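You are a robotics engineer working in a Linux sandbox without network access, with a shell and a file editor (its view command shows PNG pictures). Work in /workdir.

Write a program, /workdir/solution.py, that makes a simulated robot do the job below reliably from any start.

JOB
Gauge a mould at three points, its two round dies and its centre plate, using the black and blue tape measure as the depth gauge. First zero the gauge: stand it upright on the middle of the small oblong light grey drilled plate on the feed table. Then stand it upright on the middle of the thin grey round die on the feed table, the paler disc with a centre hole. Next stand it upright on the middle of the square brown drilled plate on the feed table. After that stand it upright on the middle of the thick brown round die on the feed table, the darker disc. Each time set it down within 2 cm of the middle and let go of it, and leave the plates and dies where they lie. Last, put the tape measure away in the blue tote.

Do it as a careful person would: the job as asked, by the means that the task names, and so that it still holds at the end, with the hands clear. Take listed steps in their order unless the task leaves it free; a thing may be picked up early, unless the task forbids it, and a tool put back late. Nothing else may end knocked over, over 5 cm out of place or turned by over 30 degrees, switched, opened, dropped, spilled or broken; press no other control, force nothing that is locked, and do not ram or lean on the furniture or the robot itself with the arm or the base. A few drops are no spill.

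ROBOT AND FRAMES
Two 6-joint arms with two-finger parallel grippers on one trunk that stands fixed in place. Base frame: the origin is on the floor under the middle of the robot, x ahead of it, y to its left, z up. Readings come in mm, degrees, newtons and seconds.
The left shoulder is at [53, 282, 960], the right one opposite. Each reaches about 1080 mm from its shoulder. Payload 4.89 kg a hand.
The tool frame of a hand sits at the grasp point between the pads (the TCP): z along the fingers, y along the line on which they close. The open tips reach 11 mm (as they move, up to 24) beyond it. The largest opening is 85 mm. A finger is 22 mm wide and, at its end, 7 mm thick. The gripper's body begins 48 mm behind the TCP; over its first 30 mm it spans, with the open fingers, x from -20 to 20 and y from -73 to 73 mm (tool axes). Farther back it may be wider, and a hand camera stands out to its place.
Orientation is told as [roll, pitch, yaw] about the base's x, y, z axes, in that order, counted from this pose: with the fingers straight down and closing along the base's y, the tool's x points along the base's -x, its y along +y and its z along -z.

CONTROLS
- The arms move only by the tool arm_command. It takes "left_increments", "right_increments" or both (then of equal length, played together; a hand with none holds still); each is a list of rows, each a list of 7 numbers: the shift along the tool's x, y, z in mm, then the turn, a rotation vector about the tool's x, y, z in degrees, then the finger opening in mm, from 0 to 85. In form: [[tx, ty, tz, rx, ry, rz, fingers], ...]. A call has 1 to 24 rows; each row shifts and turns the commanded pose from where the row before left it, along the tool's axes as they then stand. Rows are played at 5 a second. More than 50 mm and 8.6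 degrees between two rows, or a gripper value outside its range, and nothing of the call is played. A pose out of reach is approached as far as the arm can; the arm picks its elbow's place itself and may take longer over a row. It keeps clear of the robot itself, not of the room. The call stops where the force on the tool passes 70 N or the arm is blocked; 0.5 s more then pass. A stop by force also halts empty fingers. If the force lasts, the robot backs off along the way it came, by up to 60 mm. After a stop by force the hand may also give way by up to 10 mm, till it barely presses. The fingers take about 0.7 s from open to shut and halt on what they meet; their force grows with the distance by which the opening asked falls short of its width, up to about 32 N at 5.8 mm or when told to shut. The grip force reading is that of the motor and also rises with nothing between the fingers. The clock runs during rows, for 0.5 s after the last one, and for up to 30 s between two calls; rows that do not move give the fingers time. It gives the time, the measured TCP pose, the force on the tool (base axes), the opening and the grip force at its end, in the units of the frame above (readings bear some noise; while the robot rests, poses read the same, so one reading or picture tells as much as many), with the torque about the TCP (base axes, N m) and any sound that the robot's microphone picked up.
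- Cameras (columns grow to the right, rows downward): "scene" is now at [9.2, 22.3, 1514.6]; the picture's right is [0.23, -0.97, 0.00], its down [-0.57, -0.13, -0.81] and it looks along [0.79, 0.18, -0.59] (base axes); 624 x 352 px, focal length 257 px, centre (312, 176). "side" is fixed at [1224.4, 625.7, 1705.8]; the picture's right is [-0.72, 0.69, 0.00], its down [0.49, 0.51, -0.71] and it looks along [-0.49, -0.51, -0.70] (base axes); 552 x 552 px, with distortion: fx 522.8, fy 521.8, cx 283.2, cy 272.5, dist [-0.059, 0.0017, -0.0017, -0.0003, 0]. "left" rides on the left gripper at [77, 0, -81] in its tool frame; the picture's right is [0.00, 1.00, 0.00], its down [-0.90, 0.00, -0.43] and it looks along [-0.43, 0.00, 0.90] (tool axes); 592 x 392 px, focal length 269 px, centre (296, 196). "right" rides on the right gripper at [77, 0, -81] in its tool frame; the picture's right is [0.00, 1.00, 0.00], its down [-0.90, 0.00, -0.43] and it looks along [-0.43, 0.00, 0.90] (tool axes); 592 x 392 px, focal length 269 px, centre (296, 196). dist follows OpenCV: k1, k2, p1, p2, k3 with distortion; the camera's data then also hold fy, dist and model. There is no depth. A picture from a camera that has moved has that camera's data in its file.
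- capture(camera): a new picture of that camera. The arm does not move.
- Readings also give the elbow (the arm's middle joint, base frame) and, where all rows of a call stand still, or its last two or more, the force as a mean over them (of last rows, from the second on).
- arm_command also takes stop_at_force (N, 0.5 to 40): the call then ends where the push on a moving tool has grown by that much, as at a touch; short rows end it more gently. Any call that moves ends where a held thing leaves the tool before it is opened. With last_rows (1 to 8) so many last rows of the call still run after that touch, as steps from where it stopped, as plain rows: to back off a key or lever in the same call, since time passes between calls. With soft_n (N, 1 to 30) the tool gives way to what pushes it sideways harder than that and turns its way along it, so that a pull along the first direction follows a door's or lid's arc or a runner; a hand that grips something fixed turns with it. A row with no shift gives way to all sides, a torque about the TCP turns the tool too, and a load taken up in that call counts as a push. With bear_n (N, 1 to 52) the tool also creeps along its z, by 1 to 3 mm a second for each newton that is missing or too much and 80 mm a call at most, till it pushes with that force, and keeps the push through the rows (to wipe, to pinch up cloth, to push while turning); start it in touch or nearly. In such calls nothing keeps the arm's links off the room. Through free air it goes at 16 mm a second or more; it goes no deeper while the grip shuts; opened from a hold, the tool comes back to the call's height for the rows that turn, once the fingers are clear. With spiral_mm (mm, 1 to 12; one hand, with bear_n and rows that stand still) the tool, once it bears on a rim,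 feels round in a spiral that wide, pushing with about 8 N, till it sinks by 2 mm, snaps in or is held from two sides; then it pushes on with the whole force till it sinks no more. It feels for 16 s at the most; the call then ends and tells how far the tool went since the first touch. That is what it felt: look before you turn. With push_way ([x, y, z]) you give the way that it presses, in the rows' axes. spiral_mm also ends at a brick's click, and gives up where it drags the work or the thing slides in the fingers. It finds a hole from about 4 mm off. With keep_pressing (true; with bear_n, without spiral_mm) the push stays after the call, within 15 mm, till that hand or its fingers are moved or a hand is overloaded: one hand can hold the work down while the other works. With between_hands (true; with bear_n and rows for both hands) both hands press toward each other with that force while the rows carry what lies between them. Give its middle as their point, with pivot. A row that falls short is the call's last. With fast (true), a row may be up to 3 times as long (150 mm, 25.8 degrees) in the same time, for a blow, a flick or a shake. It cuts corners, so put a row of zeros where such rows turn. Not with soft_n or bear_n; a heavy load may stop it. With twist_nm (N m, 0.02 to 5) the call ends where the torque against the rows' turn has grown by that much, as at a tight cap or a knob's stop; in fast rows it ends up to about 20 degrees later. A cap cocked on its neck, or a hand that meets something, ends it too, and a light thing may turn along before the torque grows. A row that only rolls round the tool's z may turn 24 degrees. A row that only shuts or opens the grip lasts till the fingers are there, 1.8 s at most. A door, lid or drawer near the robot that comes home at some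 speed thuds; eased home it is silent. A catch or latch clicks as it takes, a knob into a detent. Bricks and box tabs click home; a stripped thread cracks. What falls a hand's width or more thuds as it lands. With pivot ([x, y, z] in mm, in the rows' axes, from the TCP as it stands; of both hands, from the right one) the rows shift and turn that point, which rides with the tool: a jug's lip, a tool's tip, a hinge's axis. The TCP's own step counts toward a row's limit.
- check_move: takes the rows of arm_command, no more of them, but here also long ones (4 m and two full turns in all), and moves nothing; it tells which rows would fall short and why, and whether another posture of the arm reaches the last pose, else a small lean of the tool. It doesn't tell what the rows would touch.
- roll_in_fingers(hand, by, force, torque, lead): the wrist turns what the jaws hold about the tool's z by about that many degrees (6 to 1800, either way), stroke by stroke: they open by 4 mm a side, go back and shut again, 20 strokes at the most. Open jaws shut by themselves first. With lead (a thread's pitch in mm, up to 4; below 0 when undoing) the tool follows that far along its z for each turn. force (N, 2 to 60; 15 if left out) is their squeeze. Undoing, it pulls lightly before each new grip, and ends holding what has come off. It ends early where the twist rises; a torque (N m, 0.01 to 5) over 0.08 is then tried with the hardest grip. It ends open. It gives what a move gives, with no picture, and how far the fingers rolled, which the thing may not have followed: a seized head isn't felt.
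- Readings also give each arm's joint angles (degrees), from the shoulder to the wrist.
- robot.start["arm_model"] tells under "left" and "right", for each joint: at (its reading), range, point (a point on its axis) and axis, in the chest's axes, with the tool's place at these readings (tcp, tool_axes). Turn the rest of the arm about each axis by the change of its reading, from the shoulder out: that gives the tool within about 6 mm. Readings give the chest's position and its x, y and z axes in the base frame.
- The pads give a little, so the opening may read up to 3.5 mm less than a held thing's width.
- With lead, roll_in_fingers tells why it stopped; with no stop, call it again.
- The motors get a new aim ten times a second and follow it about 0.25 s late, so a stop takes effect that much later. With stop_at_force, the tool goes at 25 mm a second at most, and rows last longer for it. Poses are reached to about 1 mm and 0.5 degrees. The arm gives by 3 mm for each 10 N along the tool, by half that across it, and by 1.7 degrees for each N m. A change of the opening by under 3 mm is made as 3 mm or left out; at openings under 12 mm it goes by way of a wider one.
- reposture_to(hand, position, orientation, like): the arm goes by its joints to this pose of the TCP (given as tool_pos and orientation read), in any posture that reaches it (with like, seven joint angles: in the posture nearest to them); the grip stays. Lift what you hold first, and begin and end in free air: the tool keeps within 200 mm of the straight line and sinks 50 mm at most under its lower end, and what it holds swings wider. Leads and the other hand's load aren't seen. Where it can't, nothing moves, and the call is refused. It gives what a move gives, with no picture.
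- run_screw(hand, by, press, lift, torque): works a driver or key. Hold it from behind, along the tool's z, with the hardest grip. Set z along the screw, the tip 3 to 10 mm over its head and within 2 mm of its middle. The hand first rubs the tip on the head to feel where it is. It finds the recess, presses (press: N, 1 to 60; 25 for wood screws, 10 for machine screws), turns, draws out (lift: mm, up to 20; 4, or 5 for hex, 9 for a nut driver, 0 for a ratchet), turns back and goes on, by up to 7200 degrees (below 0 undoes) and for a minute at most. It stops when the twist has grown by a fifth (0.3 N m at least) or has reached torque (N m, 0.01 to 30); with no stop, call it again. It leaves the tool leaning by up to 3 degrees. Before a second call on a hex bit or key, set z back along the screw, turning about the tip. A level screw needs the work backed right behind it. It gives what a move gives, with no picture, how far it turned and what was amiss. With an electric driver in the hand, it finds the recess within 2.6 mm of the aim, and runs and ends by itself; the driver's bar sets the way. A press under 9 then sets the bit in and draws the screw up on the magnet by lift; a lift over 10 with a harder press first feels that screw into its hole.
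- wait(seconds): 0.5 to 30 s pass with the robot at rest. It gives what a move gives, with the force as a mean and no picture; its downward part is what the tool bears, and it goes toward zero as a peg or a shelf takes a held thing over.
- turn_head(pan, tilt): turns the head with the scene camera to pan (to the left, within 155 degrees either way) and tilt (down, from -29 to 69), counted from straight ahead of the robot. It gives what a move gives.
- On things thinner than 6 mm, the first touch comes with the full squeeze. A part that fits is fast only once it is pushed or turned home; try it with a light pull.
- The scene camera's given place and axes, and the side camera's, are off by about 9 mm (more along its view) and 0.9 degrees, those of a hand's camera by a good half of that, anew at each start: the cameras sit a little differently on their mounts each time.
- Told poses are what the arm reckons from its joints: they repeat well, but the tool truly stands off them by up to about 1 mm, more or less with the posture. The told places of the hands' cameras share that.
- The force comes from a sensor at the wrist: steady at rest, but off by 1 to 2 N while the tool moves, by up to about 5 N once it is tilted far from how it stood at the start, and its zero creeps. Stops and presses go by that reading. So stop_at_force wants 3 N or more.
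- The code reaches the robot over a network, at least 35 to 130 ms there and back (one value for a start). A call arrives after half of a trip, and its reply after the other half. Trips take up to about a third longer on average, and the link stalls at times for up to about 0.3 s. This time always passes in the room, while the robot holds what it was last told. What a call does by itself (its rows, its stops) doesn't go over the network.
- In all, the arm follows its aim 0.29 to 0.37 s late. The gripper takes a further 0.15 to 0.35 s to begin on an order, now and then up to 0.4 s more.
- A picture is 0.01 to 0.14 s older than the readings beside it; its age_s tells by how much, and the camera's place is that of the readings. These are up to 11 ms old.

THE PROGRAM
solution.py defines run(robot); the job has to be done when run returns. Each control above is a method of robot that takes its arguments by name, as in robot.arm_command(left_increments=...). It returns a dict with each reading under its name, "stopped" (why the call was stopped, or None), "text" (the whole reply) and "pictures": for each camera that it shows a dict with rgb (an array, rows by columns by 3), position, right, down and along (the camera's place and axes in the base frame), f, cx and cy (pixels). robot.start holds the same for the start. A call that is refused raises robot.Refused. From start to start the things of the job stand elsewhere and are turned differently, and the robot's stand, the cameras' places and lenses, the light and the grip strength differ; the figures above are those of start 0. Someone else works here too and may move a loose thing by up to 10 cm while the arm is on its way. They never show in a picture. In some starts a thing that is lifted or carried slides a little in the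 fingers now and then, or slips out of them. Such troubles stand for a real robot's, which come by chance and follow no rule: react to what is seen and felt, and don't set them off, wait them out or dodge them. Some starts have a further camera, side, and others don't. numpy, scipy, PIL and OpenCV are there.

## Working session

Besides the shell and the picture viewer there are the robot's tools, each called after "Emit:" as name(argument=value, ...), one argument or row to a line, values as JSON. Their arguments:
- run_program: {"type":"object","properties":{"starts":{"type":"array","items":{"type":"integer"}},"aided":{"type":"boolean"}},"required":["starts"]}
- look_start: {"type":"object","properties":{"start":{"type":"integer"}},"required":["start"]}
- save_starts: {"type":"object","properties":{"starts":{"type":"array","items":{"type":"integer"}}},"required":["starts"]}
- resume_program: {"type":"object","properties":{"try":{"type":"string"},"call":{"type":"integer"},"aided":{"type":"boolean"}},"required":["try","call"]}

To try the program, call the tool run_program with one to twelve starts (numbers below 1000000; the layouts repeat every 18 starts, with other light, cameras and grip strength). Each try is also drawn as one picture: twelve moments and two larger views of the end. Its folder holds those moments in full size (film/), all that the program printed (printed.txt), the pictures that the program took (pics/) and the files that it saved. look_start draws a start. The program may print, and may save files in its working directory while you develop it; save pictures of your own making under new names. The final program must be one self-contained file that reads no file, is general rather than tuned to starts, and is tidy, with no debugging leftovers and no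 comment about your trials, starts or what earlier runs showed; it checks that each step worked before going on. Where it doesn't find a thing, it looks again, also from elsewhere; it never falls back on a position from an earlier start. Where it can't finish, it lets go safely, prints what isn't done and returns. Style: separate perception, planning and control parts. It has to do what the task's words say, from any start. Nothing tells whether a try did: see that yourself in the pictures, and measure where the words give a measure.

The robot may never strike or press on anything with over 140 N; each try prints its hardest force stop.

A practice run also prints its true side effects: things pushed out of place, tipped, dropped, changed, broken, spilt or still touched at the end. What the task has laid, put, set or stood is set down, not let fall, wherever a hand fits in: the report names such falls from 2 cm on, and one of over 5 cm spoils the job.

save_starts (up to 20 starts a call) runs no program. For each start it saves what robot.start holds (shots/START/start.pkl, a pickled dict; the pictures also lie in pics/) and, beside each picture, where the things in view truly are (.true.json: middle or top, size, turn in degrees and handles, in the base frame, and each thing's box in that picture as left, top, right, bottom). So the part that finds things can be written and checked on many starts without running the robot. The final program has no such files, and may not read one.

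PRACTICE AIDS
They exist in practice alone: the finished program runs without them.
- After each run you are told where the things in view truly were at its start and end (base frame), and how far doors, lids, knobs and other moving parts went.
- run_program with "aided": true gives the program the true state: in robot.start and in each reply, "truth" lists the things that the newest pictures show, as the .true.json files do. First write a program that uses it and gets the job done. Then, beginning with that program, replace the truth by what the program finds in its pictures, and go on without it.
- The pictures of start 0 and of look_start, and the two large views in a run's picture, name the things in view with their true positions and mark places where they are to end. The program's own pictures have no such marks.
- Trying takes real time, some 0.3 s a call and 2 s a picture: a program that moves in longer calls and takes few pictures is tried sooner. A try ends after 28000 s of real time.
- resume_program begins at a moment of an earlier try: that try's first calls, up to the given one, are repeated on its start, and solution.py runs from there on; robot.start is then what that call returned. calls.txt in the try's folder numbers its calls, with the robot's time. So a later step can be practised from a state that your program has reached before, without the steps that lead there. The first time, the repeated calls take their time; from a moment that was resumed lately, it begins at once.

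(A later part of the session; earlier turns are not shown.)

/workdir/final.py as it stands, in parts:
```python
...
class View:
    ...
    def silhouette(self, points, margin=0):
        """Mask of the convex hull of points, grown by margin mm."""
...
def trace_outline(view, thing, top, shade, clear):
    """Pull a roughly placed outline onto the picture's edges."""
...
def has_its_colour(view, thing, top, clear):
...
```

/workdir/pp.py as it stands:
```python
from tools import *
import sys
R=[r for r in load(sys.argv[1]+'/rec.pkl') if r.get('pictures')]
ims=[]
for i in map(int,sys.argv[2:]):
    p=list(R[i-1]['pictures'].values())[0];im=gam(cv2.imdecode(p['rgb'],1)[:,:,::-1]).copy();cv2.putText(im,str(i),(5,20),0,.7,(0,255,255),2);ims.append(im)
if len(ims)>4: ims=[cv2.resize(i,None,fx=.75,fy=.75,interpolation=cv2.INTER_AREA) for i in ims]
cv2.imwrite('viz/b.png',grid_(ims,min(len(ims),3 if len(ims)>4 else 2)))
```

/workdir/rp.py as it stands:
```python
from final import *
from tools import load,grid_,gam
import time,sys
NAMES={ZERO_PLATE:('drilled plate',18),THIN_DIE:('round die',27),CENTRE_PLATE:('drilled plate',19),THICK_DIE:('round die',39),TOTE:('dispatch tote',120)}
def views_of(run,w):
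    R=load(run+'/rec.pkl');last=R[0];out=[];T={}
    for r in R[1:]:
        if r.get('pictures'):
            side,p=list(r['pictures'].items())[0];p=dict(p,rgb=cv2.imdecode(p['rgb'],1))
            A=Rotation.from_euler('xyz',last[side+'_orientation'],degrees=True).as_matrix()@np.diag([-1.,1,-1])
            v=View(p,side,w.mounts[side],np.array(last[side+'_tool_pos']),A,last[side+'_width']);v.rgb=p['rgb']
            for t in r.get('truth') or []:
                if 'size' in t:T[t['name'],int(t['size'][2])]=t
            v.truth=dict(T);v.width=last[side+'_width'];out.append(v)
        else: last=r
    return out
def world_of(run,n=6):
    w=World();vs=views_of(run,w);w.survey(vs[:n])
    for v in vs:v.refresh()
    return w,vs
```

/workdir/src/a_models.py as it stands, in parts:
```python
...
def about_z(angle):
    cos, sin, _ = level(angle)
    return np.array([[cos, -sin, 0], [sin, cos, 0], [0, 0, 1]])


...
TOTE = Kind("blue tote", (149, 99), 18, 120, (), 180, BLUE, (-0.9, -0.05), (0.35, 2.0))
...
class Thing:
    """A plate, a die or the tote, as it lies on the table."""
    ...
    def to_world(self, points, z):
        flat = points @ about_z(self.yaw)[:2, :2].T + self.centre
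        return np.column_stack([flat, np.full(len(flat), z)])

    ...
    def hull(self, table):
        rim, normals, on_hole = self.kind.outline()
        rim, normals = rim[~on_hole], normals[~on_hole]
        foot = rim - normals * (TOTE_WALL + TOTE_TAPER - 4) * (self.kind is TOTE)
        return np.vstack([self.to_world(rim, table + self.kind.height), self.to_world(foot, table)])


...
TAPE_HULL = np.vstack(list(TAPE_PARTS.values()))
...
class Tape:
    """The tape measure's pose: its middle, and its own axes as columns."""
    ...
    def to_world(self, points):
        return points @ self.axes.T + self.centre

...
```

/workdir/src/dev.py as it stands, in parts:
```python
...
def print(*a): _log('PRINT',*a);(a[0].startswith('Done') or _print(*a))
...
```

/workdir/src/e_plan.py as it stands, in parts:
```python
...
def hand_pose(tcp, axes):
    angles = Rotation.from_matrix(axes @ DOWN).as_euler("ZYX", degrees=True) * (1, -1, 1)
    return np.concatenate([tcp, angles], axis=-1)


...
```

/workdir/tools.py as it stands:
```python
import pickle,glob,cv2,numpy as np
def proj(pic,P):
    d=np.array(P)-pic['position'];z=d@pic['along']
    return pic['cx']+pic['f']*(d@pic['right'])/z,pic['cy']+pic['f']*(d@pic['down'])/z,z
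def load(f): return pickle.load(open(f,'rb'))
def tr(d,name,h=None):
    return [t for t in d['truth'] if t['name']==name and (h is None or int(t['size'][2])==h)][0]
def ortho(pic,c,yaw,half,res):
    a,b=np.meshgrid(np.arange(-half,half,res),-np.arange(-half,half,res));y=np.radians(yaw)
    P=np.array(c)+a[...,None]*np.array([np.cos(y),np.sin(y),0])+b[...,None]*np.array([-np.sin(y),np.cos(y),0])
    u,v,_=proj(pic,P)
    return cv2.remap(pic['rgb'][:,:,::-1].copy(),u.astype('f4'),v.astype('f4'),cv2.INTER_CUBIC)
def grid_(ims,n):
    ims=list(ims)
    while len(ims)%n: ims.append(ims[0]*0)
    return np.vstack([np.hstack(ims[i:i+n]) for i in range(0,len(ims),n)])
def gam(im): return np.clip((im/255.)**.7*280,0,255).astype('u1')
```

Emit:
run_program(
  starts=[6,12,13,14,16,17,33],
  aided=true,
)

```text
start 6: the program ran to its end; ended at 235 s after 107 calls; force stops 0; side effects: none; picture: runs/009_start6/film.png
truly, at the start (base frame, mm): tape measure middle [625.0, 100.0, 813.0], turned -90.0 degrees; drilled plate middle [577.0, -130.0, 789.0], turned -132.0 degrees; round die middle [834.0, -201.0, 794.0], turned 138.0 degrees; drilled plate middle [840.0, -40.0, 789.0], turned -90.0 degrees; round die middle [831.0, 117.0, 800.0], turned -175.0 degrees; dispatch tote middle [675.0, 387.0, 840.0], turned 74.0 degrees; emergency stop knob middle [835.0, -320.0, 869.0], slid to 0.0 (shut 0.0, open 8.0)
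truly, at the end (base frame, mm): tape measure middle [696.0, 380.0, 817.0], turned -30.0 degrees; drilled plate middle [577.0, -130.0, 789.0], turned -132.0 degrees; round die middle [834.0, -201.0, 794.0], turned 138.0 degrees; drilled plate middle [840.0, -40.0, 789.0], turned -90.0 degrees; round die middle [831.0, 117.0, 800.0], turned -175.0 degrees; dispatch tote middle [675.0, 387.0, 840.0], turned 74.0 degrees
truly, parts that move: emergency stop knob slides from 0 (shut) to 8 (open) mm: 0 at the start, 0 to 0 on the way, 0 at the end; bench scale tare button slides from 0 (shut) to 2 (open) mm: -0 at the start, -0 to -0 on the way, -0 at the end; start button slides from 0 (shut) to 5 (open) mm: -0 at the start, -0 to -0 on the way, -0 at the end; stop button slides from 0 (shut) to 5 (open) mm: -0 at the start, -0 to -0 on the way, -0 at the end; mode selector turns from 0 (shut) to 60 (open) degrees: 0 at the start, 0 to 0 on the way, 0 at the end
end 234.8 s 30 pictures; steps done 5

start 12: the program ran to its end; ended at 213 s after 108 calls; force stops 0; side effects: none; picture: runs/009_start12/film.png
truly, at the start (base frame, mm): tape measure middle [780.0, -90.0, 813.0], turned -90.0 degrees; drilled plate middle [732.0, -259.0, 789.0], turned -157.0 degrees; round die middle [905.0, -286.0, 794.0], turned -83.0 degrees; drilled plate middle [890.0, -140.0, 789.0], turned -90.0 degrees; round die middle [890.0, 0.0, 800.0], turned -90.0 degrees; dispatch tote middle [777.0, 231.0, 840.0], turned 97.0 degrees
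truly, at the end (base frame, mm): tape measure middle [801.0, 233.0, 817.0], turned -30.0 degrees; drilled plate middle [732.0, -259.0, 789.0], turned -157.0 degrees; round die middle [905.0, -286.0, 794.0], turned -83.0 degrees; drilled plate middle [890.0, -140.0, 789.0], turned -90.0 degrees; round die middle [890.0, 0.0, 800.0], turned -90.0 degrees; dispatch tote middle [777.0, 231.0, 840.0], turned 97.0 degrees
truly, parts that move: bench scale tare button slides from 0 (shut) to 2 (open) mm: -0 at the start, -0 to -0 on the way, -0 at the end; emergency stop knob slides from 0 (shut) to 8 (open) mm: 0 at the start, 0 to 0 on the way, 0 at the end; start button slides from 0 (shut) to 5 (open) mm: -0 at the start, -0 to -0 on the way, -0 at the end; black palm button slides from 0 (shut) to 6 (open) mm: -0 at the start, -0 to -0 on the way, -0 at the end; stop button slides from 0 (shut) to 5 (open) mm: -0 at the start, -0 to -0 on the way, -0 at the end
end 212.9 s 33 pictures; steps done 5

start 13: the program ran to its end; ended at 215 s after 101 calls; force stops 0; side effects: none; picture: runs/009_start13/film.png
truly, at the start (base frame, mm): tape measure middle [667.0, 66.0, 813.0], turned -90.0 degrees; drilled plate middle [636.0, -124.0, 789.0], turned 117.0 degrees; round die middle [796.0, -217.0, 794.0], turned 81.0 degrees; drilled plate middle [827.0, -36.0, 789.0], turned -10.0 degrees; round die middle [919.0, 129.0, 800.0], turned -100.0 degrees; dispatch tote middle [725.0, 402.0, 840.0], turned -91.0 degrees; lid middle [980.0, 505.0, 990.0], turned -90.0 degrees; emergency stop knob middle [885.0, -320.0, 869.0], slid to 0.0 (shut 0.0, open 8.0)
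truly, at the end (base frame, mm): tape measure middle [747.0, 400.0, 817.0], turned -45.0 degrees; drilled plate middle [636.0, -124.0, 789.0], turned 117.0 degrees; round die middle [796.0, -217.0, 794.0], turned 81.0 degrees; drilled plate middle [827.0, -36.0, 789.0], turned -10.0 degrees; round die middle [919.0, 129.0, 800.0], turned -100.0 degrees; dispatch tote middle [725.0, 402.0, 840.0], turned -91.0 degrees
truly, parts that move: emergency stop knob slides from 0 (shut) to 8 (open) mm: 0 at the start, 0 to 0 on the way, 0 at the end; start button slides from 0 (shut) to 5 (open) mm: -0 at the start, -0 to -0 on the way, -0 at the end; stop button slides from 0 (shut) to 5 (open) mm: -0 at the start, -0 to -0 on the way, -0 at the end; mode selector turns from 0 (shut) to 60 (open) degrees: 0 at the start, 0 to 0 on the way, 0 at the end; counter reset button slides from 0 (shut) to 5 (open) mm: -0 at the start, -0 to -0 on the way, -0 at the end; bench scale tare button slides from 0 (shut) to 2 (open) mm: -0 at the start, -0 to -0 on the way, -0 at the end
end 214.9 s 29 pictures; steps done 5

start 14: the program ran to its end; ended at 315 s after 143 calls; force stops 0; side effects: none; picture: runs/009_start14/film.png
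truly, at the start (base frame, mm): tape measure middle [530.0, -63.0, 813.0], turned -90.0 degrees; drilled plate middle [602.0, -238.0, 789.0], turned 91.0 degrees; round die middle [812.0, -270.0, 794.0], turned 2.0 degrees; drilled plate middle [771.0, -118.0, 789.0], turned -175.0 degrees; round die middle [783.0, 43.0, 800.0], turned 133.0 degrees; dispatch tote middle [588.0, 302.0, 840.0], turned -66.0 degrees; emergency stop knob middle [735.0, -420.0, 869.0], slid to 0.0 (shut 0.0, open 8.0); start button middle [720.0, -485.0, 852.0], slid to -0.0 (shut 0.0, open 5.0); lid middle [830.0, 405.0, 990.0], turned -90.0 degrees; stop button middle [720.0, -535.0, 852.0], slid to -0.0 (shut 0.0, open 5.0); steel cup middle [825.0, 310.0, 825.0], turned -90.0 degrees; water bottle middle [830.0, 405.0, 886.0], turned -90.0 degrees
truly, at the end (base frame, mm): tape measure middle [588.0, 303.0, 817.0], turned -105.0 degrees; drilled plate middle [602.0, -238.0, 789.0], turned 91.0 degrees; round die middle [812.0, -270.0, 794.0], turned 2.0 degrees; drilled plate middle [771.0, -118.0, 789.0], turned -175.0 degrees; round die middle [783.0, 43.0, 800.0], turned 133.0 degrees; dispatch tote middle [588.0, 302.0, 840.0], turned -66.0 degrees
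truly, parts that move: emergency stop knob slides from 0 (shut) to 8 (open) mm: 0 at the start, 0 to 0 on the way, 0 at the end; start button slides from 0 (shut) to 5 (open) mm: -0 at the start, -0 to -0 on the way, -0 at the end; stop button slides from 0 (shut) to 5 (open) mm: -0 at the start, -0 to -0 on the way, -0 at the end; bench scale tare button slides from 0 (shut) to 2 (open) mm: -0 at the start, -0 to -0 on the way, -0 at the end; mode selector turns from 0 (shut) to 60 (open) degrees: 0 at the start, 0 to 0 on the way, 0 at the end
On the way to the blue tote: the blue tote isn't to be seen.
end 314.6 s 44 pictures; steps done 5

start 16: the program ran to its end; ended at 190 s after 97 calls; force stops 0; side effects: none; picture: runs/009_start16/film.png
truly, at the start (base frame, mm): tape measure middle [584.0, -77.0, 813.0], turned -90.0 degrees; drilled plate middle [656.0, -189.0, 789.0], turned -76.0 degrees; round die middle [850.0, -310.0, 794.0], turned 67.0 degrees; drilled plate middle [840.0, -140.0, 789.0], turned -90.0 degrees; round die middle [788.0, 70.0, 800.0], turned -14.0 degrees; dispatch tote middle [649.0, 286.0, 840.0], turned 13.0 degrees
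truly, at the end (base frame, mm): tape measure middle [644.0, 308.0, 817.0], turned -105.0 degrees; drilled plate middle [656.0, -189.0, 789.0], turned -76.0 degrees; round die middle [850.0, -310.0, 794.0], turned 67.0 degrees; drilled plate middle [840.0, -140.0, 789.0], turned -90.0 degrees; round die middle [788.0, 70.0, 800.0], turned -14.0 degrees; dispatch tote middle [649.0, 286.0, 840.0], turned 13.0 degrees
truly, parts that move: bench scale tare button slides from 0 (shut) to 2 (open) mm: -0 at the start, -0 to -0 on the way, -0 at the end; emergency stop knob slides from 0 (shut) to 8 (open) mm: 0 at the start, 0 to 0 on the way, 0 at the end; start button slides from 0 (shut) to 5 (open) mm: -0 at the start, -0 to -0 on the way, -0 at the end; stop button slides from 0 (shut) to 5 (open) mm: -0 at the start, -0 to -0 on the way, -0 at the end; mode selector turns from 0 (shut) to 60 (open) degrees: 0 at the start, 0 to 0 on the way, 0 at the end
end 190.3 s 29 pictures; steps done 5

start 17: the program ran to its end; ended at 206 s after 103 calls; force stops 0; side effects: none; picture: runs/009_start17/film.png
truly, at the start (base frame, mm): tape measure middle [496.0, -68.0, 813.0], turned -90.0 degrees; drilled plate middle [454.0, -237.0, 789.0], turned -40.0 degrees; round die middle [738.0, -306.0, 794.0], turned -175.0 degrees; drilled plate middle [640.0, -140.0, 789.0], turned -90.0 degrees; round die middle [684.0, 40.0, 800.0], turned 43.0 degrees; dispatch tote middle [443.0, 243.0, 840.0], turned 70.0 degrees; emergency stop knob middle [635.0, -420.0, 869.0], slid to 0.0 (shut 0.0, open 8.0); start button middle [620.0, -485.0, 852.0], slid to -0.0 (shut 0.0, open 5.0); stop button middle [620.0, -535.0, 852.0], slid to -0.0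 (shut 0.0, open 5.0); lid middle [730.0, 405.0, 990.0], turned -90.0 degrees; mode selector middle [630.0, -600.0, 854.0], turned to 0.0 degrees (shut 0.0, open 60.0)
truly, at the end (base frame, mm): tape measure middle [420.0, 252.0, 817.0], turned -45.0 degrees; drilled plate middle [454.0, -237.0, 789.0], turned -40.0 degrees; round die middle [738.0, -306.0, 794.0], turned -175.0 degrees; drilled plate middle [640.0, -140.0, 789.0], turned -90.0 degrees; round die middle [684.0, 40.0, 800.0], turned 43.0 degrees; dispatch tote middle [443.0, 243.0, 840.0], turned 70.0 degrees; lid middle [730.0, 405.0, 990.0], turned -90.0 degrees; emergency stop knob middle [635.0, -420.0, 869.0], slid to 0.0 (shut 0.0, open 8.0); start button middle [620.0, -485.0, 852.0], slid to -0.0 (shut 0.0, open 5.0); stop button middle [620.0, -535.0, 852.0], slid to -0.0 (shut 0.0, open 5.0)
truly, parts that move: emergency stop knob slides from 0 (shut) to 8 (open) mm: 0 at the start, 0 to 0 on the way, 0 at the end; start button slides from 0 (shut) to 5 (open) mm: -0 at the start, -0 to -0 on the way, -0 at the end; stop button slides from 0 (shut) to 5 (open) mm: -0 at the start, -0 to -0 on the way, -0 at the end; mode selector turns from 0 (shut) to 60 (open) degrees: 0 at the start, 0 to 0 on the way, 0 at the end; bench scale tare button slides from 0 (shut) to 2 (open) mm: -0 at the start, -0 to -0 on the way, -0 at the end
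end 205.8 s 30 pictures; steps done 5

start 33: the program ran to its end; ended at 252 s after 125 calls; force stops 0; side effects: none; picture: runs/009_start33/film.png
truly, at the start (base frame, mm): tape measure middle [729.0, 68.0, 813.0], turned -90.0 degrees; drilled plate middle [730.0, -110.0, 789.0], turned -90.0 degrees; round die middle [747.0, -239.0, 794.0], turned 91.0 degrees; drilled plate middle [952.0, -85.0, 789.0], turned -121.0 degrees; round die middle [926.0, 95.0, 800.0], turned 96.0 degrees; dispatch tote middle [739.0, 382.0, 840.0], turned 90.0 degrees; emergency stop knob middle [885.0, -320.0, 869.0], slid to 0.0 (shut 0.0, open 8.0); start button middle [870.0, -385.0, 852.0], slid to -0.0 (shut 0.0, open 5.0); stop button middle [870.0, -435.0, 852.0], slid to -0.0 (shut 0.0, open 5.0)
truly, at the end (base frame, mm): tape measure middle [762.0, 384.0, 817.0], turned -135.0 degrees; drilled plate middle [730.0, -111.0, 789.0], turned -90.0 degrees; round die middle [747.0, -239.0, 794.0], turned 92.0 degrees; drilled plate middle [952.0, -85.0, 789.0], turned -121.0 degrees; round die middle [926.0, 95.0, 800.0], turned 96.0 degrees; dispatch tote middle [739.0, 382.0, 840.0], turned 90.0 degrees
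truly, parts that move: emergency stop knob slides from 0 (shut) to 8 (open) mm: 0 at the start, 0 to 0 on the way, 0 at the end; start button slides from 0 (shut) to 5 (open) mm: -0 at the start, -0 to -0 on the way, -0 at the end; stop button slides from 0 (shut) to 5 (open) mm: -0 at the start, -0 to -0 on the way, -0 at the end; mode selector turns from 0 (shut) to 60 (open) degrees: 0 at the start, 0 to 0 on the way, 0 at the end; bench scale tare button slides from 0 (shut) to 2 (open) mm: -0 at the start, -0 to -0 on the way, -0 at the end
end 251.5 s 37 pictures; steps done 5
```

```bash
cd /workdir && tail -42 runs/009_start14/log.txt | cut -c1-200; echo; grep -v "look\|confirm\|stop stopped" runs/009_start33/log.txt | cut -c1-200; grep -h is_at runs/009*/log.txt | grep -v tote | awk '{print $NF}' | sort -n | tail -5; grep -h "follow" runs/00[89]*/log.txt | awk '{for(i=1;i<=NF;i++) if($i=="top") print $(i+1)}' | sort -n | tail
```

```text
 180.9 c80 p27 is_at square brown plate True 0.4 true 0.0
 180.9 c80 p27 PRINT Done: square brown plate.
 180.9 c80 p27 move right 32.0 0 [770.6, -120.5, 836.4, 90.4, 20.0, 0.0] thick brown die
 190.0 c83 p28   look right {'thin': [-0.4, -1.4], 'square': [-0.2, 0.1], 'thick': [-0.5, 0.4]}
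 190.0 c83 p28   confirm [770.7, -117.4, 831.3] yaw -90 tilt 0 err [-0.3, 0.6, -0.7] true yaw -90.0 tilt 1 0.98
 197.4 c86 p28   ending [783.0, 41.6, 856.4, 105.0, 20.0, 0.0]
 202.0 c89 p29   look right {'thick': [-0.1, -0.0]}
 204.3 c91 p30   look right {}
 208.3 c92 p30   stop stopped in row 15 (right hand): the force on the tool changed by as much as [783.0, 41.0, 856.2] [-0.2, 2.0, -1.7] 32.1
 212.1 c95 p31   look right {'square': [-0.2, 0.1], 'thick': [0.6, -0.6]}
 212.1 c95 p31   confirm [781.9, 42.9, 851.3] yaw -75 tilt 0 err [-0.1, -0.1, -1.7] true yaw -74.0 tilt 1 0.97
 212.1 c95 p31 is_at thick brown die True 1.7 true 1.0
 212.1 c95 p31 PRINT Done: thick brown die.
 212.1 c95 p31 move right 32.0 0 [782.2, 42.0, 856.6, 105.3, 10.0, 0.0] blue tote
 214.8 c97 p32   look right {'square': [-0.1, -0.2], 'thick': [-0.2, -0.1]}
 214.8 c97 p32   confirm [781.7, 42.9, 851.3] yaw -75 tilt 0 err [-0.3, -0.1, -1.7] true yaw -74.0 tilt 1 0.97
 222.6 c100 p32   ending [601.9, 257.0, 821.6, 75.0, 10.0, 0.0]
 229.5 c103 p33   look right {'thick': [-0.2, -0.1]}
 232.8 c105 p34   look right {'square': [-0.1, -0.2], 'thick': [-0.3, 0.5]}
 235.7 c107 p35   look right {'thick': [-0.3, 0.5]}
 239.4 c109 p36   look right {'thick': [-0.2, 0.3]}
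 239.4 c109 p36 PRINT On the way to the blue tote: the blue tote isn't to be seen.
 243.2 c110 p36     follow right 18 to [781.7, 41.6, 889.0, 105.6, 9.8, 0.1] top 970.6 err [0.3, -0.3, 0.0] 32.1 None
 246.0 c111 p36   stop stopped in row 11 (right hand): the force on the tool changed by as much as [782.0, 41.8, 868.6] [0.1, 0.5, -1.6] 32.1
 247.4 c112 p36   stop stopped in row 4 (right hand): the force on the tool changed by as much as  [782.0, 41.9, 868.6] [-0.5, 0.1, -0.3] 32.1
 258.5 c119 p37   look right {'light': [-0.3, -1.2], 'thin': [-0.4, -1.4], 'square': [-0.2, -0.0], 'thick': [-0.6, 0.5]}
 260.3 c121 p38   look right {'light': [-0.8, -1.2], 'thin': [-0.4, -1.4], 'square': [-0.5, -0.0]}
 265.5 c123 p39   look right {'square': [-0.3, -0.3]}
 268.2 c125 p40   look right {'square': [-0.4, 0.5], 'blue': [1.8, 0.6]}
 268.2 c125 p40   identify [807.2, 19.7, 812.3] [780.1, 44.3, 851.3] yaw -73 tilt 0 err [-0.9, 0.3, -1.7] true yaw -74.0 tilt 1 0.94
 268.2 c125 p40 move right 32.0 0 [780.4, 43.4, 856.6, 106.7, 10.0, 0.0] blue tote
 279.6 c128 p41   look right {'square': [-0.2, 0.5], 'thick': [-0.3, 0.1]}
 279.6 c128 p41   confirm [780.2, 44.1, 851.3] yaw -75 tilt 0 err [-0.8, 0.1, -1.7] true yaw -74.0 tilt 1 0.97
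 286.9 c131 p41   ending [589.6, 301.7, 821.6, 75.0, 10.0, 0.0]
 294.5 c134 p42   look right {'blue': [-0.4, 1.7]}
 297.4 c135 p42     follow right 18 to [587.8, 302.7, 853.6, 75.3, 10.4, -0.0] top 969.5 err [0.4, -0.1, -0.0] 32.1 None
 300.7 c136 p42   stop stopped in row 13 (right hand): the force on the tool changed by as much as [588.1, 302.4, 825.6] [0.3, 1.0, -1.5] 32.1
 304.5 c139 p43   look right {}
 304.5 c139 p43   confirm [587.5, 303.4, 816.3] yaw -103 tilt 0 err [-0.5, 0.4, -0.7] true yaw -105.0 tilt 1 0.90
 309.7 c142 p44   look right {'blue': [-0.9, 0.3]}
 309.7 c142 p44 is_at blue tote True 1.2 true 1.0
 309.7 c142 p44 PRINT Done: blue tote.

  30.6 c15 p6 survey 778.9 front 590.7 {'right': [3.1, -1.2, 8.2, -0.2, -0.3, 0.3], 'left': [1.6, 4.3, -1.3, -0.3, -0.3, 0.3]} {'light': [-0.0, -0.8], 'thin': [0.1, -0.7], 'square': [-0.9, -0.2], 'thi
  43.3 c21 p9   identify [729.9, 69.7, 812.4] [727.8, 67.2, 812.4] yaw -90 tilt 0 err [-1.2, -0.8, -0.6] true yaw -90.0 tilt 1 0.92
  43.3 c21 p9 move right 32.0 0 [727.8, 65.4, 817.5, 90.5, 20.0, -0.0] light grey plate
  59.2 c26 p10   ending [729.4, -112.3, 835.5, 75.0, 20.0, 0.0]
  89.0 c45 p17   identify [736.5, -116.1, 812.4] [734.1, -94.9, 830.4] yaw -104 tilt 0 err [-0.9, 0.1, -0.6] true yaw -105.0 tilt 1 0.92
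  89.0 c45 p17 is_at light grey plate False 17.3 true 16.8
  89.0 c45 p17 move right 32.0 0 [734.6, -93.1, 835.5, -104.1, 20.0, 0.0] light grey plate
 104.3 c50 p18   ending [730.2, -109.7, 835.5, -105.0, 20.0, 0.0]
 117.7 c59 p21 is_at light grey plate True 0.7 true 1.0
 117.7 c59 p21 PRINT Done: light grey plate.
 117.7 c59 p21 move right 32.0 0 [730.3, -109.0, 835.5, -105.0, 20.0, 0.0] thin grey die
 127.2 c64 p22   ending [747.7, -238.4, 844.5, -120.0, 20.0, 0.0]
 142.7 c74 p25 is_at thin grey die True 0.3 true 1.4
 142.7 c74 p25 PRINT Done: thin grey die.
 142.7 c74 p25 move right 32.0 0 [746.1, -240.7, 844.1, 59.8, 30.0, -0.0] square brown plate
 158.4 c80 p26   ending [948.9, -87.3, 836.1, 45.0, 30.0, 0.0]
 173.3 c89 p29 is_at square brown plate True 0.7 true 1.0
 173.3 c89 p29 PRINT Done: square brown plate.
 173.3 c89 p29 move right 32.0 0 [948.9, -88.1, 835.6, 45.0, 40.0, 0.0] thick brown die
 184.4 c95 p30   ending [923.4, 90.5, 855.6, 45.0, 40.0, 0.0]
 199.0 c104 p33 is_at thick brown die True 0.6 true 1.0
 199.0 c104 p33 PRINT Done: thick brown die.
 199.0 c104 p33 move left 32.0 0 [924.0, 91.3, 856.1, 44.8, 30.0, 0.0] blue tote
 221.7 c112 p34   ending [759.7, 376.2, 821.1, 45.0, 30.0, 0.0]
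 231.8 c116 p35     follow left 18 to [760.0, 381.0, 852.8, 44.9, 30.3, 0.3] top 970.0 err [0.4, 0.0, -0.3] 32.1 None
 244.2 c123 p37 is_at blue tote True 20.8 true 23.1
 244.2 c123 p37 PRINT Done: blue tote.
2.0
2.2
3.0
3.2
16.8
969.6
969.7
969.8
970.0
970.0
970.1
970.6
971.1
972.7
973.1
```

```bash
cd /workdir && sed -n 5,24p runs/009_start33/log.txt | cut -c1-200; python3 pp.py runs/009_start14 33 34 35 36 42 43; cp viz/b.png viz/c.png; python3 pp.py runs/009_start33 10 11 12 13 14 15
```

```text
  43.3 c21 p9   identify [729.9, 69.7, 812.4] [727.8, 67.2, 812.4] yaw -90 tilt 0 err [-1.2, -0.8, -0.6] true yaw -90.0 tilt 1 0.92
  43.3 c21 p9 move right 32.0 0 [727.8, 65.4, 817.5, 90.5, 20.0, -0.0] light grey plate
  51.7 c23 p10   look right {'light': [-0.1, -0.5], 'thick': [-0.7, 0.0]}
  51.7 c23 p10   confirm [728.6, 67.3, 812.4] yaw -90 tilt 0 err [-0.4, -0.7, -0.6] true yaw -90.0 tilt 1 0.97
  59.2 c26 p10   ending [729.4, -112.3, 835.5, 75.0, 20.0, 0.0]
  65.1 c29 p11   look right {'light': [0.0, -0.4], 'square': [-1.6, -0.0]}
  67.3 c31 p12   look right {'light': [0.0, -0.4], 'square': [-1.6, -0.0]}
  68.6 c32 p12   stop stopped in row 3 (right hand): the force on the tool changed by as much as  [729.8, -112.5, 870.7] [-0.6, -0.7, -3.0] 32.1
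  70.0 c33 p12   stop stopped in row 4 (right hand): the force on the tool changed by as much as  [729.7, -112.5, 870.7] [-0.7, -0.8, -2.7] 32.1
  73.5 c36 p13   look right {'light': [-0.0, -0.8], 'thin': [1.3, -1.3], 'square': [-1.0, 0.0]}
  73.5 c36 p13   confirm None 0.32
  77.7 c39 p14   look right {'light': [0.0, -0.5], 'thin': [0.4, -0.4], 'square': [-0.7, 0.5]}
  79.3 c41 p15   look right {'light': [-0.2, -0.5], 'thin': [0.2, -0.1], 'square': [-1.1, 0.7]}
  84.3 c43 p16   look right {'light': [0.3, -1.0], 'thin': [0.1, -0.8], 'square': [-1.0, -0.1], 'thick': [-1.8, -1.5]}
  89.0 c45 p17   look right {'light': [-0.4, -0.6], 'thin': [0.4, -0.6], 'square': [-0.3, -0.4], 'thick': [-0.6, -0.7]}
  89.0 c45 p17   identify [736.5, -116.1, 812.4] [734.1, -94.9, 830.4] yaw -104 tilt 0 err [-0.9, 0.1, -0.6] true yaw -105.0 tilt 1 0.92
  89.0 c45 p17 is_at light grey plate False 17.3 true 16.8
  89.0 c45 p17 move right 32.0 0 [734.6, -93.1, 835.5, -104.1, 20.0, 0.0] light grey plate
  96.4 c47 p18   look right {'light': [-0.3, -0.5], 'thin': [-0.3, -1.6], 'square': [-0.3, -0.4]}
  96.4 c47 p18   confirm [734.3, -95.0, 830.4] yaw -105 tilt 0 err [-0.7, 0.0, -0.6] true yaw -105.0 tilt 1 0.98
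```

View /workdir/viz/c.png

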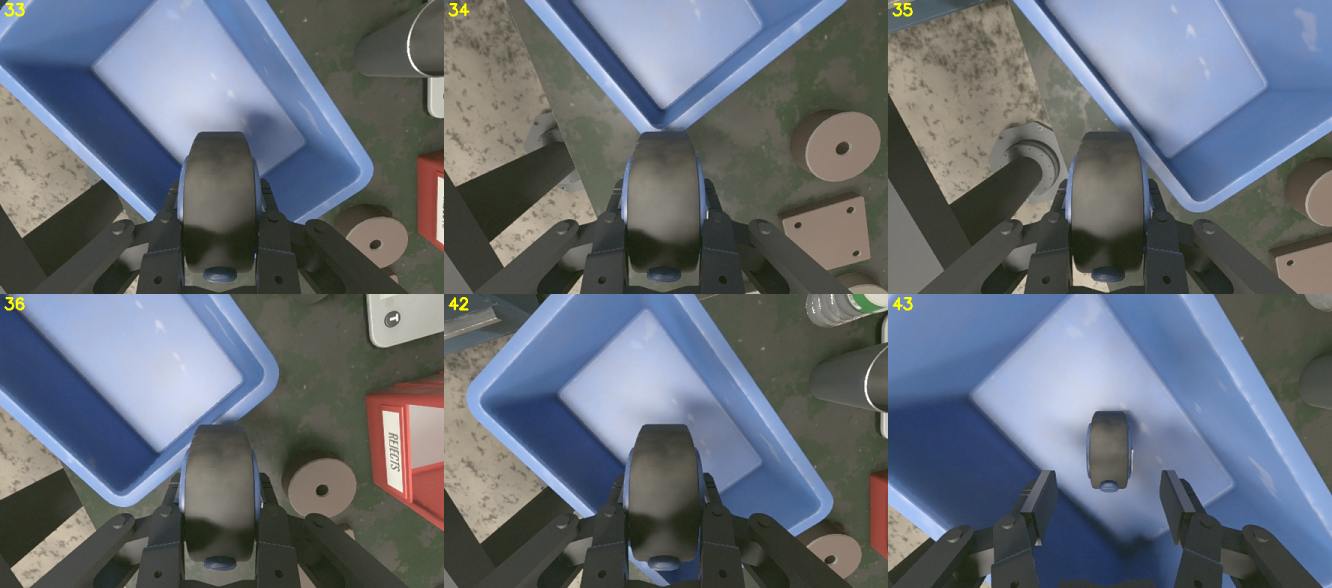

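View /workdir/viz/b.png

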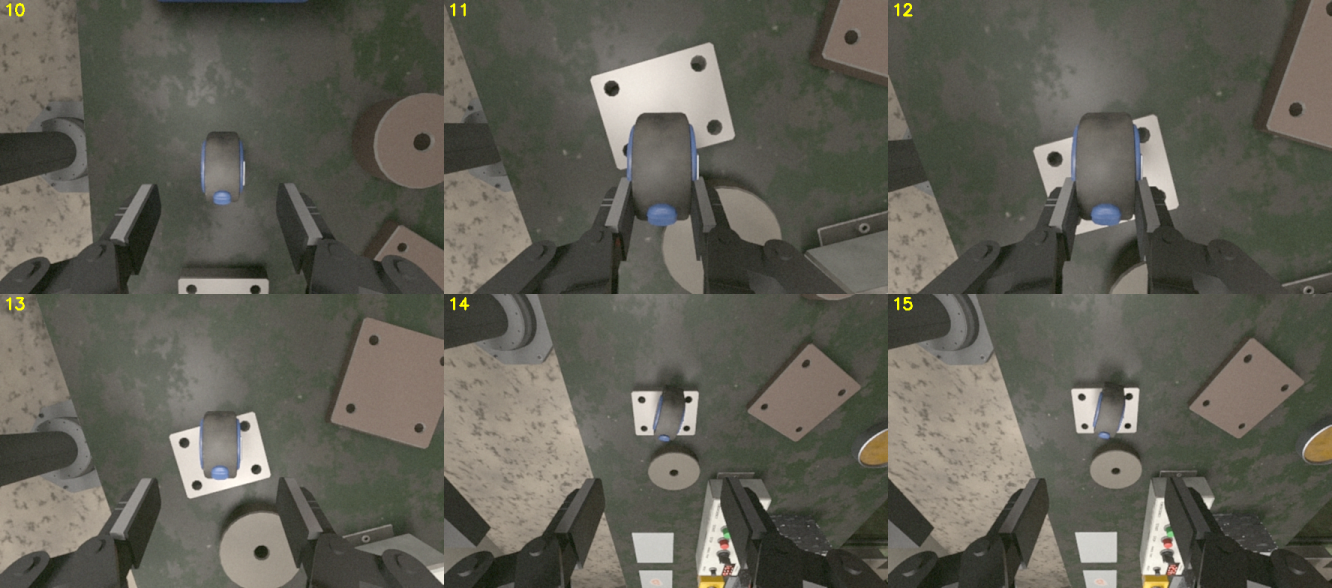

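```bash
cd /workdir && cat > t9.py <<'E'
from rp import *
import glob
for run in sorted(glob.glob('runs/00[6789]_start*')):
    try:R=load(run+'/rec.pkl')
    except: continue
    last=R[0];n=0;base=None;out=[]
    for r in R[1:]:
        if r.get('pictures'):
            n+=1;side=list(r['pictures'])[0]
            if 25<last[side+'_width']<36:
                t=[t for t in r.get('truth') or [] if t['name']=='tape measure']
                if not t: out.append(f'p{n}:?');continue
                t=t[0]
                A=Rotation.from_euler('xyz',last[side+'_orientation'],degrees=True).as_matrix()@np.diag([-1.,1,-1])
                d=(np.array(t['centre'])-last[side+'_tool_pos'])@A
                if np.abs(d-(0,0,5.3)).max()>2.5 or t.get('tilt',0)>2: out.append(f"p{n}:{d.round().tolist()} tilt {t.get('tilt')} lean {hand_pose(d,A)[4]:.0f}")
        else: last=r
    print(run,*out,sep='\n    ')
E
python3 t9.py
```

```text
runs/006_start0
runs/007_start1
runs/007_start2
runs/007_start4
    p11:[-7.0, 1.0, 29.0] tilt 1 lean 20
    p12:[-8.0, 1.0, 29.0] tilt 1 lean 20
    p37:[2.0, 0.0, 5.0] tilt 13 lean 60
    p38:[2.0, -0.0, 6.0] tilt 13 lean 60
    p39:[3.0, 0.0, 6.0] tilt 13 lean 60
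    p43:[-1.0, 0.0, 9.0] tilt 4 lean 20
    p44:[-1.0, 1.0, 9.0] tilt 4 lean 21
runs/007_start7
    p12:[-3.0, 0.0, 7.0] tilt 3 lean 20
    p19:[2.0, 1.0, 2.0] tilt 2 lean 20
    p20:[2.0, 1.0, 3.0] tilt 2 lean 20
    p23:[1.0, -1.0, 18.0] tilt 0 lean 40
    p24:[0.0, -0.0, 18.0] tilt 1 lean 40
    p27:[-2.0, 1.0, 21.0] tilt 1 lean 40
runs/008_start10
runs/008_start11
runs/008_start3
runs/008_start4
runs/008_start5
    p19:[-0.0, 1.0, 3.0] tilt 0 lean 20
runs/008_start6
runs/008_start8
runs/008_start9
runs/009_start12
    p20:[0.0, 0.0, 2.0] tilt 0 lean 20
runs/009_start13
runs/009_start14
runs/009_start16
runs/009_start17
    p16:[-3.0, -0.0, 9.0] tilt 5 lean 20
    p17:[-3.0, -0.0, 10.0] tilt 4 lean 20
    p20:[-1.0, -0.0, 8.0] tilt 3 lean 20
    p21:[-1.0, -0.0, 8.0] tilt 3 lean 20
    p28:[-0.0, -0.0, 8.0] tilt 2 lean 20
runs/009_start33
    p11:[5.0, 0.0, 43.0] tilt 0 lean 20
    p12:[5.0, 0.0, 44.0] tilt 0 lean 20
runs/009_start6
    p28:[-4.0, 0.0, 9.0] tilt 4 lean 20
```

```bash
cd /workdir && cat > t10.py <<'E'
from rp import *
import glob,final
for run in sorted(glob.glob('runs/00[6789]_start*')):
    try: w,vs=world_of(run)
    except Exception as e: continue
    for n,v in enumerate(vs[6:],7):
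        if v.width<40 and v.blue.mean()>0.12:
            t=v.truth[NAMES[TOTE]];th=Thing(TOTE,np.array(t['centre'][:2])+(1.5,-1.5),t['yaw']+0.5)
            tt=v.truth['tape measure',67];tape=Tape(np.array(tt['centre']),about_z(tt['yaw']))
            cov=v.silhouette(tape.to_world(TAPE_HULL),2);clear=((v.hand==0)&(cov==0)).astype(np.float32)
            shade=v.logs@np.array(TOTE.tint,np.float32)
            s=trace_outline(v,th,w.table+120,shade,clear)
            sil=v.silhouette(th.hull(w.table));bad=(np.abs(v.blue-sil)>0.5)&(clear>0)
            print(run,n,s and (round(s.match,2),round(s.seen,2),(s.thing.centre-t['centre'][:2]).round(1),has_its_colour(v,s.thing,w.table+120,clear)),'bad %.3f'%(bad.sum()/(sil*clear).sum()))
E
python3 t10.py
```

```text
runs/006_start0 21 None bad 0.065
runs/006_start0 22 None bad 0.086
runs/006_start0 26 (np.float64(1.0), np.float64(0.5), array([-0.7, -0.4]), True) bad 0.098
runs/007_start1 28 (np.float64(1.0), np.float64(0.6), array([-0. , -1.1]), True) bad 0.020
runs/007_start2 27 (np.float64(1.0), np.float64(0.55), array([ 1.2, -0.9]), True) bad 0.014
runs/007_start2 28 (np.float64(1.0), np.float64(0.57), array([ 1.3, -0.7]), True) bad 0.014
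runs/007_start4 52 (np.float64(1.0), np.float64(0.6), array([0.4, 0.8]), True) bad 0.126
runs/007_start4 53 (np.float64(1.0), np.float64(0.61), array([0.7, 0.8]), True) bad 0.134
runs/007_start7 27 (np.float64(1.0), np.float64(0.5), array([-0.8, -0.6]), True) bad 0.169
runs/008_start10 24 None bad 0.133
runs/008_start10 27 (np.float64(0.84), np.float64(0.54), array([3.1, 2.8]), True) bad 0.188
runs/008_start11 27 (np.float64(1.0), np.float64(0.54), array([ 1.1, -1.2]), True) bad 0.020
runs/008_start3 24 None bad 0.108
runs/008_start3 27 (np.float64(1.0), np.float64(0.6), array([-0.7, -0.6]), True) bad 0.075
runs/008_start4 27 (np.float64(1.0), np.float64(0.6), array([0.4, 0.8]), True) bad 0.067
runs/008_start5 23 None bad 0.066
runs/008_start5 27 (np.float64(1.0), np.float64(0.61), array([0.5, 1.7]), True) bad 0.063
runs/008_start8 27 (np.float64(1.0), np.float64(0.57), array([ 0.6, -1.2]), True) bad 0.039
runs/008_start9 24 None bad 0.087
runs/008_start9 27 (np.float64(1.0), np.float64(0.48), array([ 0.3, -1.6]), True) bad 0.015
runs/009_start12 27 None bad 0.089
runs/009_start12 28 None bad 0.049
runs/009_start12 32 (np.float64(1.0), np.float64(0.57), array([ 1.6, -0.9]), True) bad 0.044
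runs/009_start13 27 (np.float64(1.0), np.float64(0.57), array([-1.2, -1.8]), True) bad 0.047
runs/009_start14 33 (np.float64(0.96), np.float64(0.31), array([ 0.1, -1.5]), True) bad 0.015
runs/009_start14 34 (np.float64(1.0), np.float64(0.26), array([-1.2, -1.5]), True) bad 0.032
runs/009_start14 35 (np.float64(1.0), np.float64(0.21), array([-0.9, -1.6]), True) bad 0.049
runs/009_start14 36 (np.float64(1.0), np.float64(0.21), array([-1.8, -3.1]), True) bad 0.013
runs/009_start14 42 (np.float64(1.0), np.float64(0.48), array([-0.4,  1.7]), True) bad 0.051
runs/009_start16 27 (np.float64(1.0), np.float64(0.62), array([0.3, 1.1]), True) bad 0.072
runs/009_start17 28 (np.float64(0.86), np.float64(0.46), array([-0.9,  1.8]), True) bad 0.072
runs/009_start33 35 (np.float64(1.0), np.float64(0.57), array([0.4, 0.8]), True) bad 0.093
runs/009_start6 28 (np.float64(1.0), np.float64(0.59), array([ 0.6, -0.7]), True) bad 0.016
```

```bash
cd /workdir && grep -n "blue" runs/009_start14/log.txt | cut -c1-330 | head; grep -ho "'blue': \[[^]]*\]" runs/00[789]*/log.txt | tr -d "[],':" | awk '{d=sqrt($2*$2+$3*$3); if (d>4) print $0}'; grep -v "look\|confirm\|stop stopped" runs/009_start14/log.txt | head -24 | cut -c1-200
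```

```text
1:  32.1 c15 p6 survey 778.8 front 439.3 {'right': [1.1, 0.2, -7.5, -0.2, -0.1, 0.1], 'left': [-5.1, -0.7, 6.7, 0.2, -0.4, -0.6]} {'light': [-0.7, -0.8], 'thin': [-0.4, -0.1], 'square': [-0.5, -0.1], 'thick': [-0.9, -0.1], 'blue': [0.3, -3.5]}
2:  39.0 c17 p7   look right {'thick': [-0.1, -0.3], 'blue': [0.3, -3.5]}
3:  47.6 c20 p8   look left {'thin': [-0.4, -0.1], 'square': [-1.2, 2.7], 'thick': [-0.9, 1.1], 'blue': [1.0, -1.8]}
4:  51.8 c22 p9   look left {'square': [-0.1, 2.1], 'thick': [-0.2, 0.6], 'blue': [0.8, -0.8]}
7:  60.4 c26 p11   look left {'thin': [-1.4, 0.6], 'square': [-1.1, 0.3], 'thick': [-1.2, 0.4], 'blue': [0.8, -0.8]}
8:  68.3 c29 p12   look left {'thick': [0.3, -0.2], 'blue': [0.8, -0.8]}
10:  71.8 c31 p13   look left {'light': [-0.8, -0.9], 'square': [-1.1, 0.3], 'thick': [-1.5, -0.5], 'blue': [0.8, -0.8]}
11:  75.3 c33 p14   look left {'light': [-0.5, -0.3], 'thin': [-1.4, 0.6], 'square': [-1.2, -0.3], 'blue': [-5.8, -3.7]}
58: 212.1 c95 p31 move right 32.0 0 [782.2, 42.0, 856.6, 105.3, 10.0, 0.0] blue tote
66: 239.4 c109 p36 PRINT On the way to the blue tote: the blue tote isn't to be seen.
blue 2.7 -10.9
blue 2.7 -10.9
blue -0.2 -4.6
blue 3.1 2.8
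blue -4.6 -3.4
blue -1.5 -4.7
blue 2.7 -3.0
blue -1.4 -4.2
blue -5.8 -3.7
blue 1.1 4.1
blue 0.7 -4.0
blue 0.7 -4.0
  32.1 c15 p6 survey 778.8 front 439.3 {'right': [1.1, 0.2, -7.5, -0.2, -0.1, 0.1], 'left': [-5.1, -0.7, 6.7, 0.2, -0.4, -0.6]} {'light': [-0.7, -0.8], 'thin': [-0.4, -0.1], 'square': [-0.5, -0.1], 't
  51.8 c22 p9   identify [733.6, 284.3, 812.3] None None
  68.3 c29 p12   identify [817.5, 349.5, 812.3] None None
  80.0 c35 p15   identify [527.4, -67.6, 812.3] [528.5, -63.1, 812.3] yaw -90 tilt 0 err [-1.5, -0.1, -0.7] true yaw -90.0 tilt 1 0.94
  80.0 c35 p15 move left 32.0 0 [528.5, -61.3, 817.4, -90.1, 20.0, 0.0] light grey plate
  97.0 c40 p16   ending [601.6, -236.5, 835.4, -105.0, 20.0, 0.0]
 112.1 c49 p19 is_at light grey plate True 1.7 true 1.0
 112.1 c49 p19 PRINT Done: light grey plate.
 112.1 c49 p19 move right 32.0 0 [599.0, -239.0, 835.4, 74.6, 20.0, 0.0] thin grey die
 133.4 c56 p20   ending [810.9, -271.0, 844.4, 75.0, 20.0, 0.0]
 149.1 c65 p23 is_at thin grey die True 1.9 true 1.0
 149.1 c65 p23 PRINT Done: thin grey die.
 149.1 c65 p23 move right 32.0 0 [810.9, -267.3, 844.4, -105.2, 20.0, 0.0] square brown plate
 165.3 c71 p24   ending [770.5, -115.8, 836.4, -90.0, 20.0, 0.0]
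 180.9 c80 p27 is_at square brown plate True 0.4 true 0.0
 180.9 c80 p27 PRINT Done: square brown plate.
 180.9 c80 p27 move right 32.0 0 [770.6, -120.5, 836.4, 90.4, 20.0, 0.0] thick brown die
 197.4 c86 p28   ending [783.0, 41.6, 856.4, 105.0, 20.0, 0.0]
 212.1 c95 p31 is_at thick brown die True 1.7 true 1.0
 212.1 c95 p31 PRINT Done: thick brown die.
 212.1 c95 p31 move right 32.0 0 [782.2, 42.0, 856.6, 105.3, 10.0, 0.0] blue tote
 222.6 c100 p32   ending [601.9, 257.0, 821.6, 75.0, 10.0, 0.0]
 239.4 c109 p36 PRINT On the way to the blue tote: the blue tote isn't to be seen.
 243.2 c110 p36     follow right 18 to [781.7, 41.6, 889.0, 105.6, 9.8, 0.1] top 970.6 err [0.3, -0.3, 0.0] 32.1 None
```

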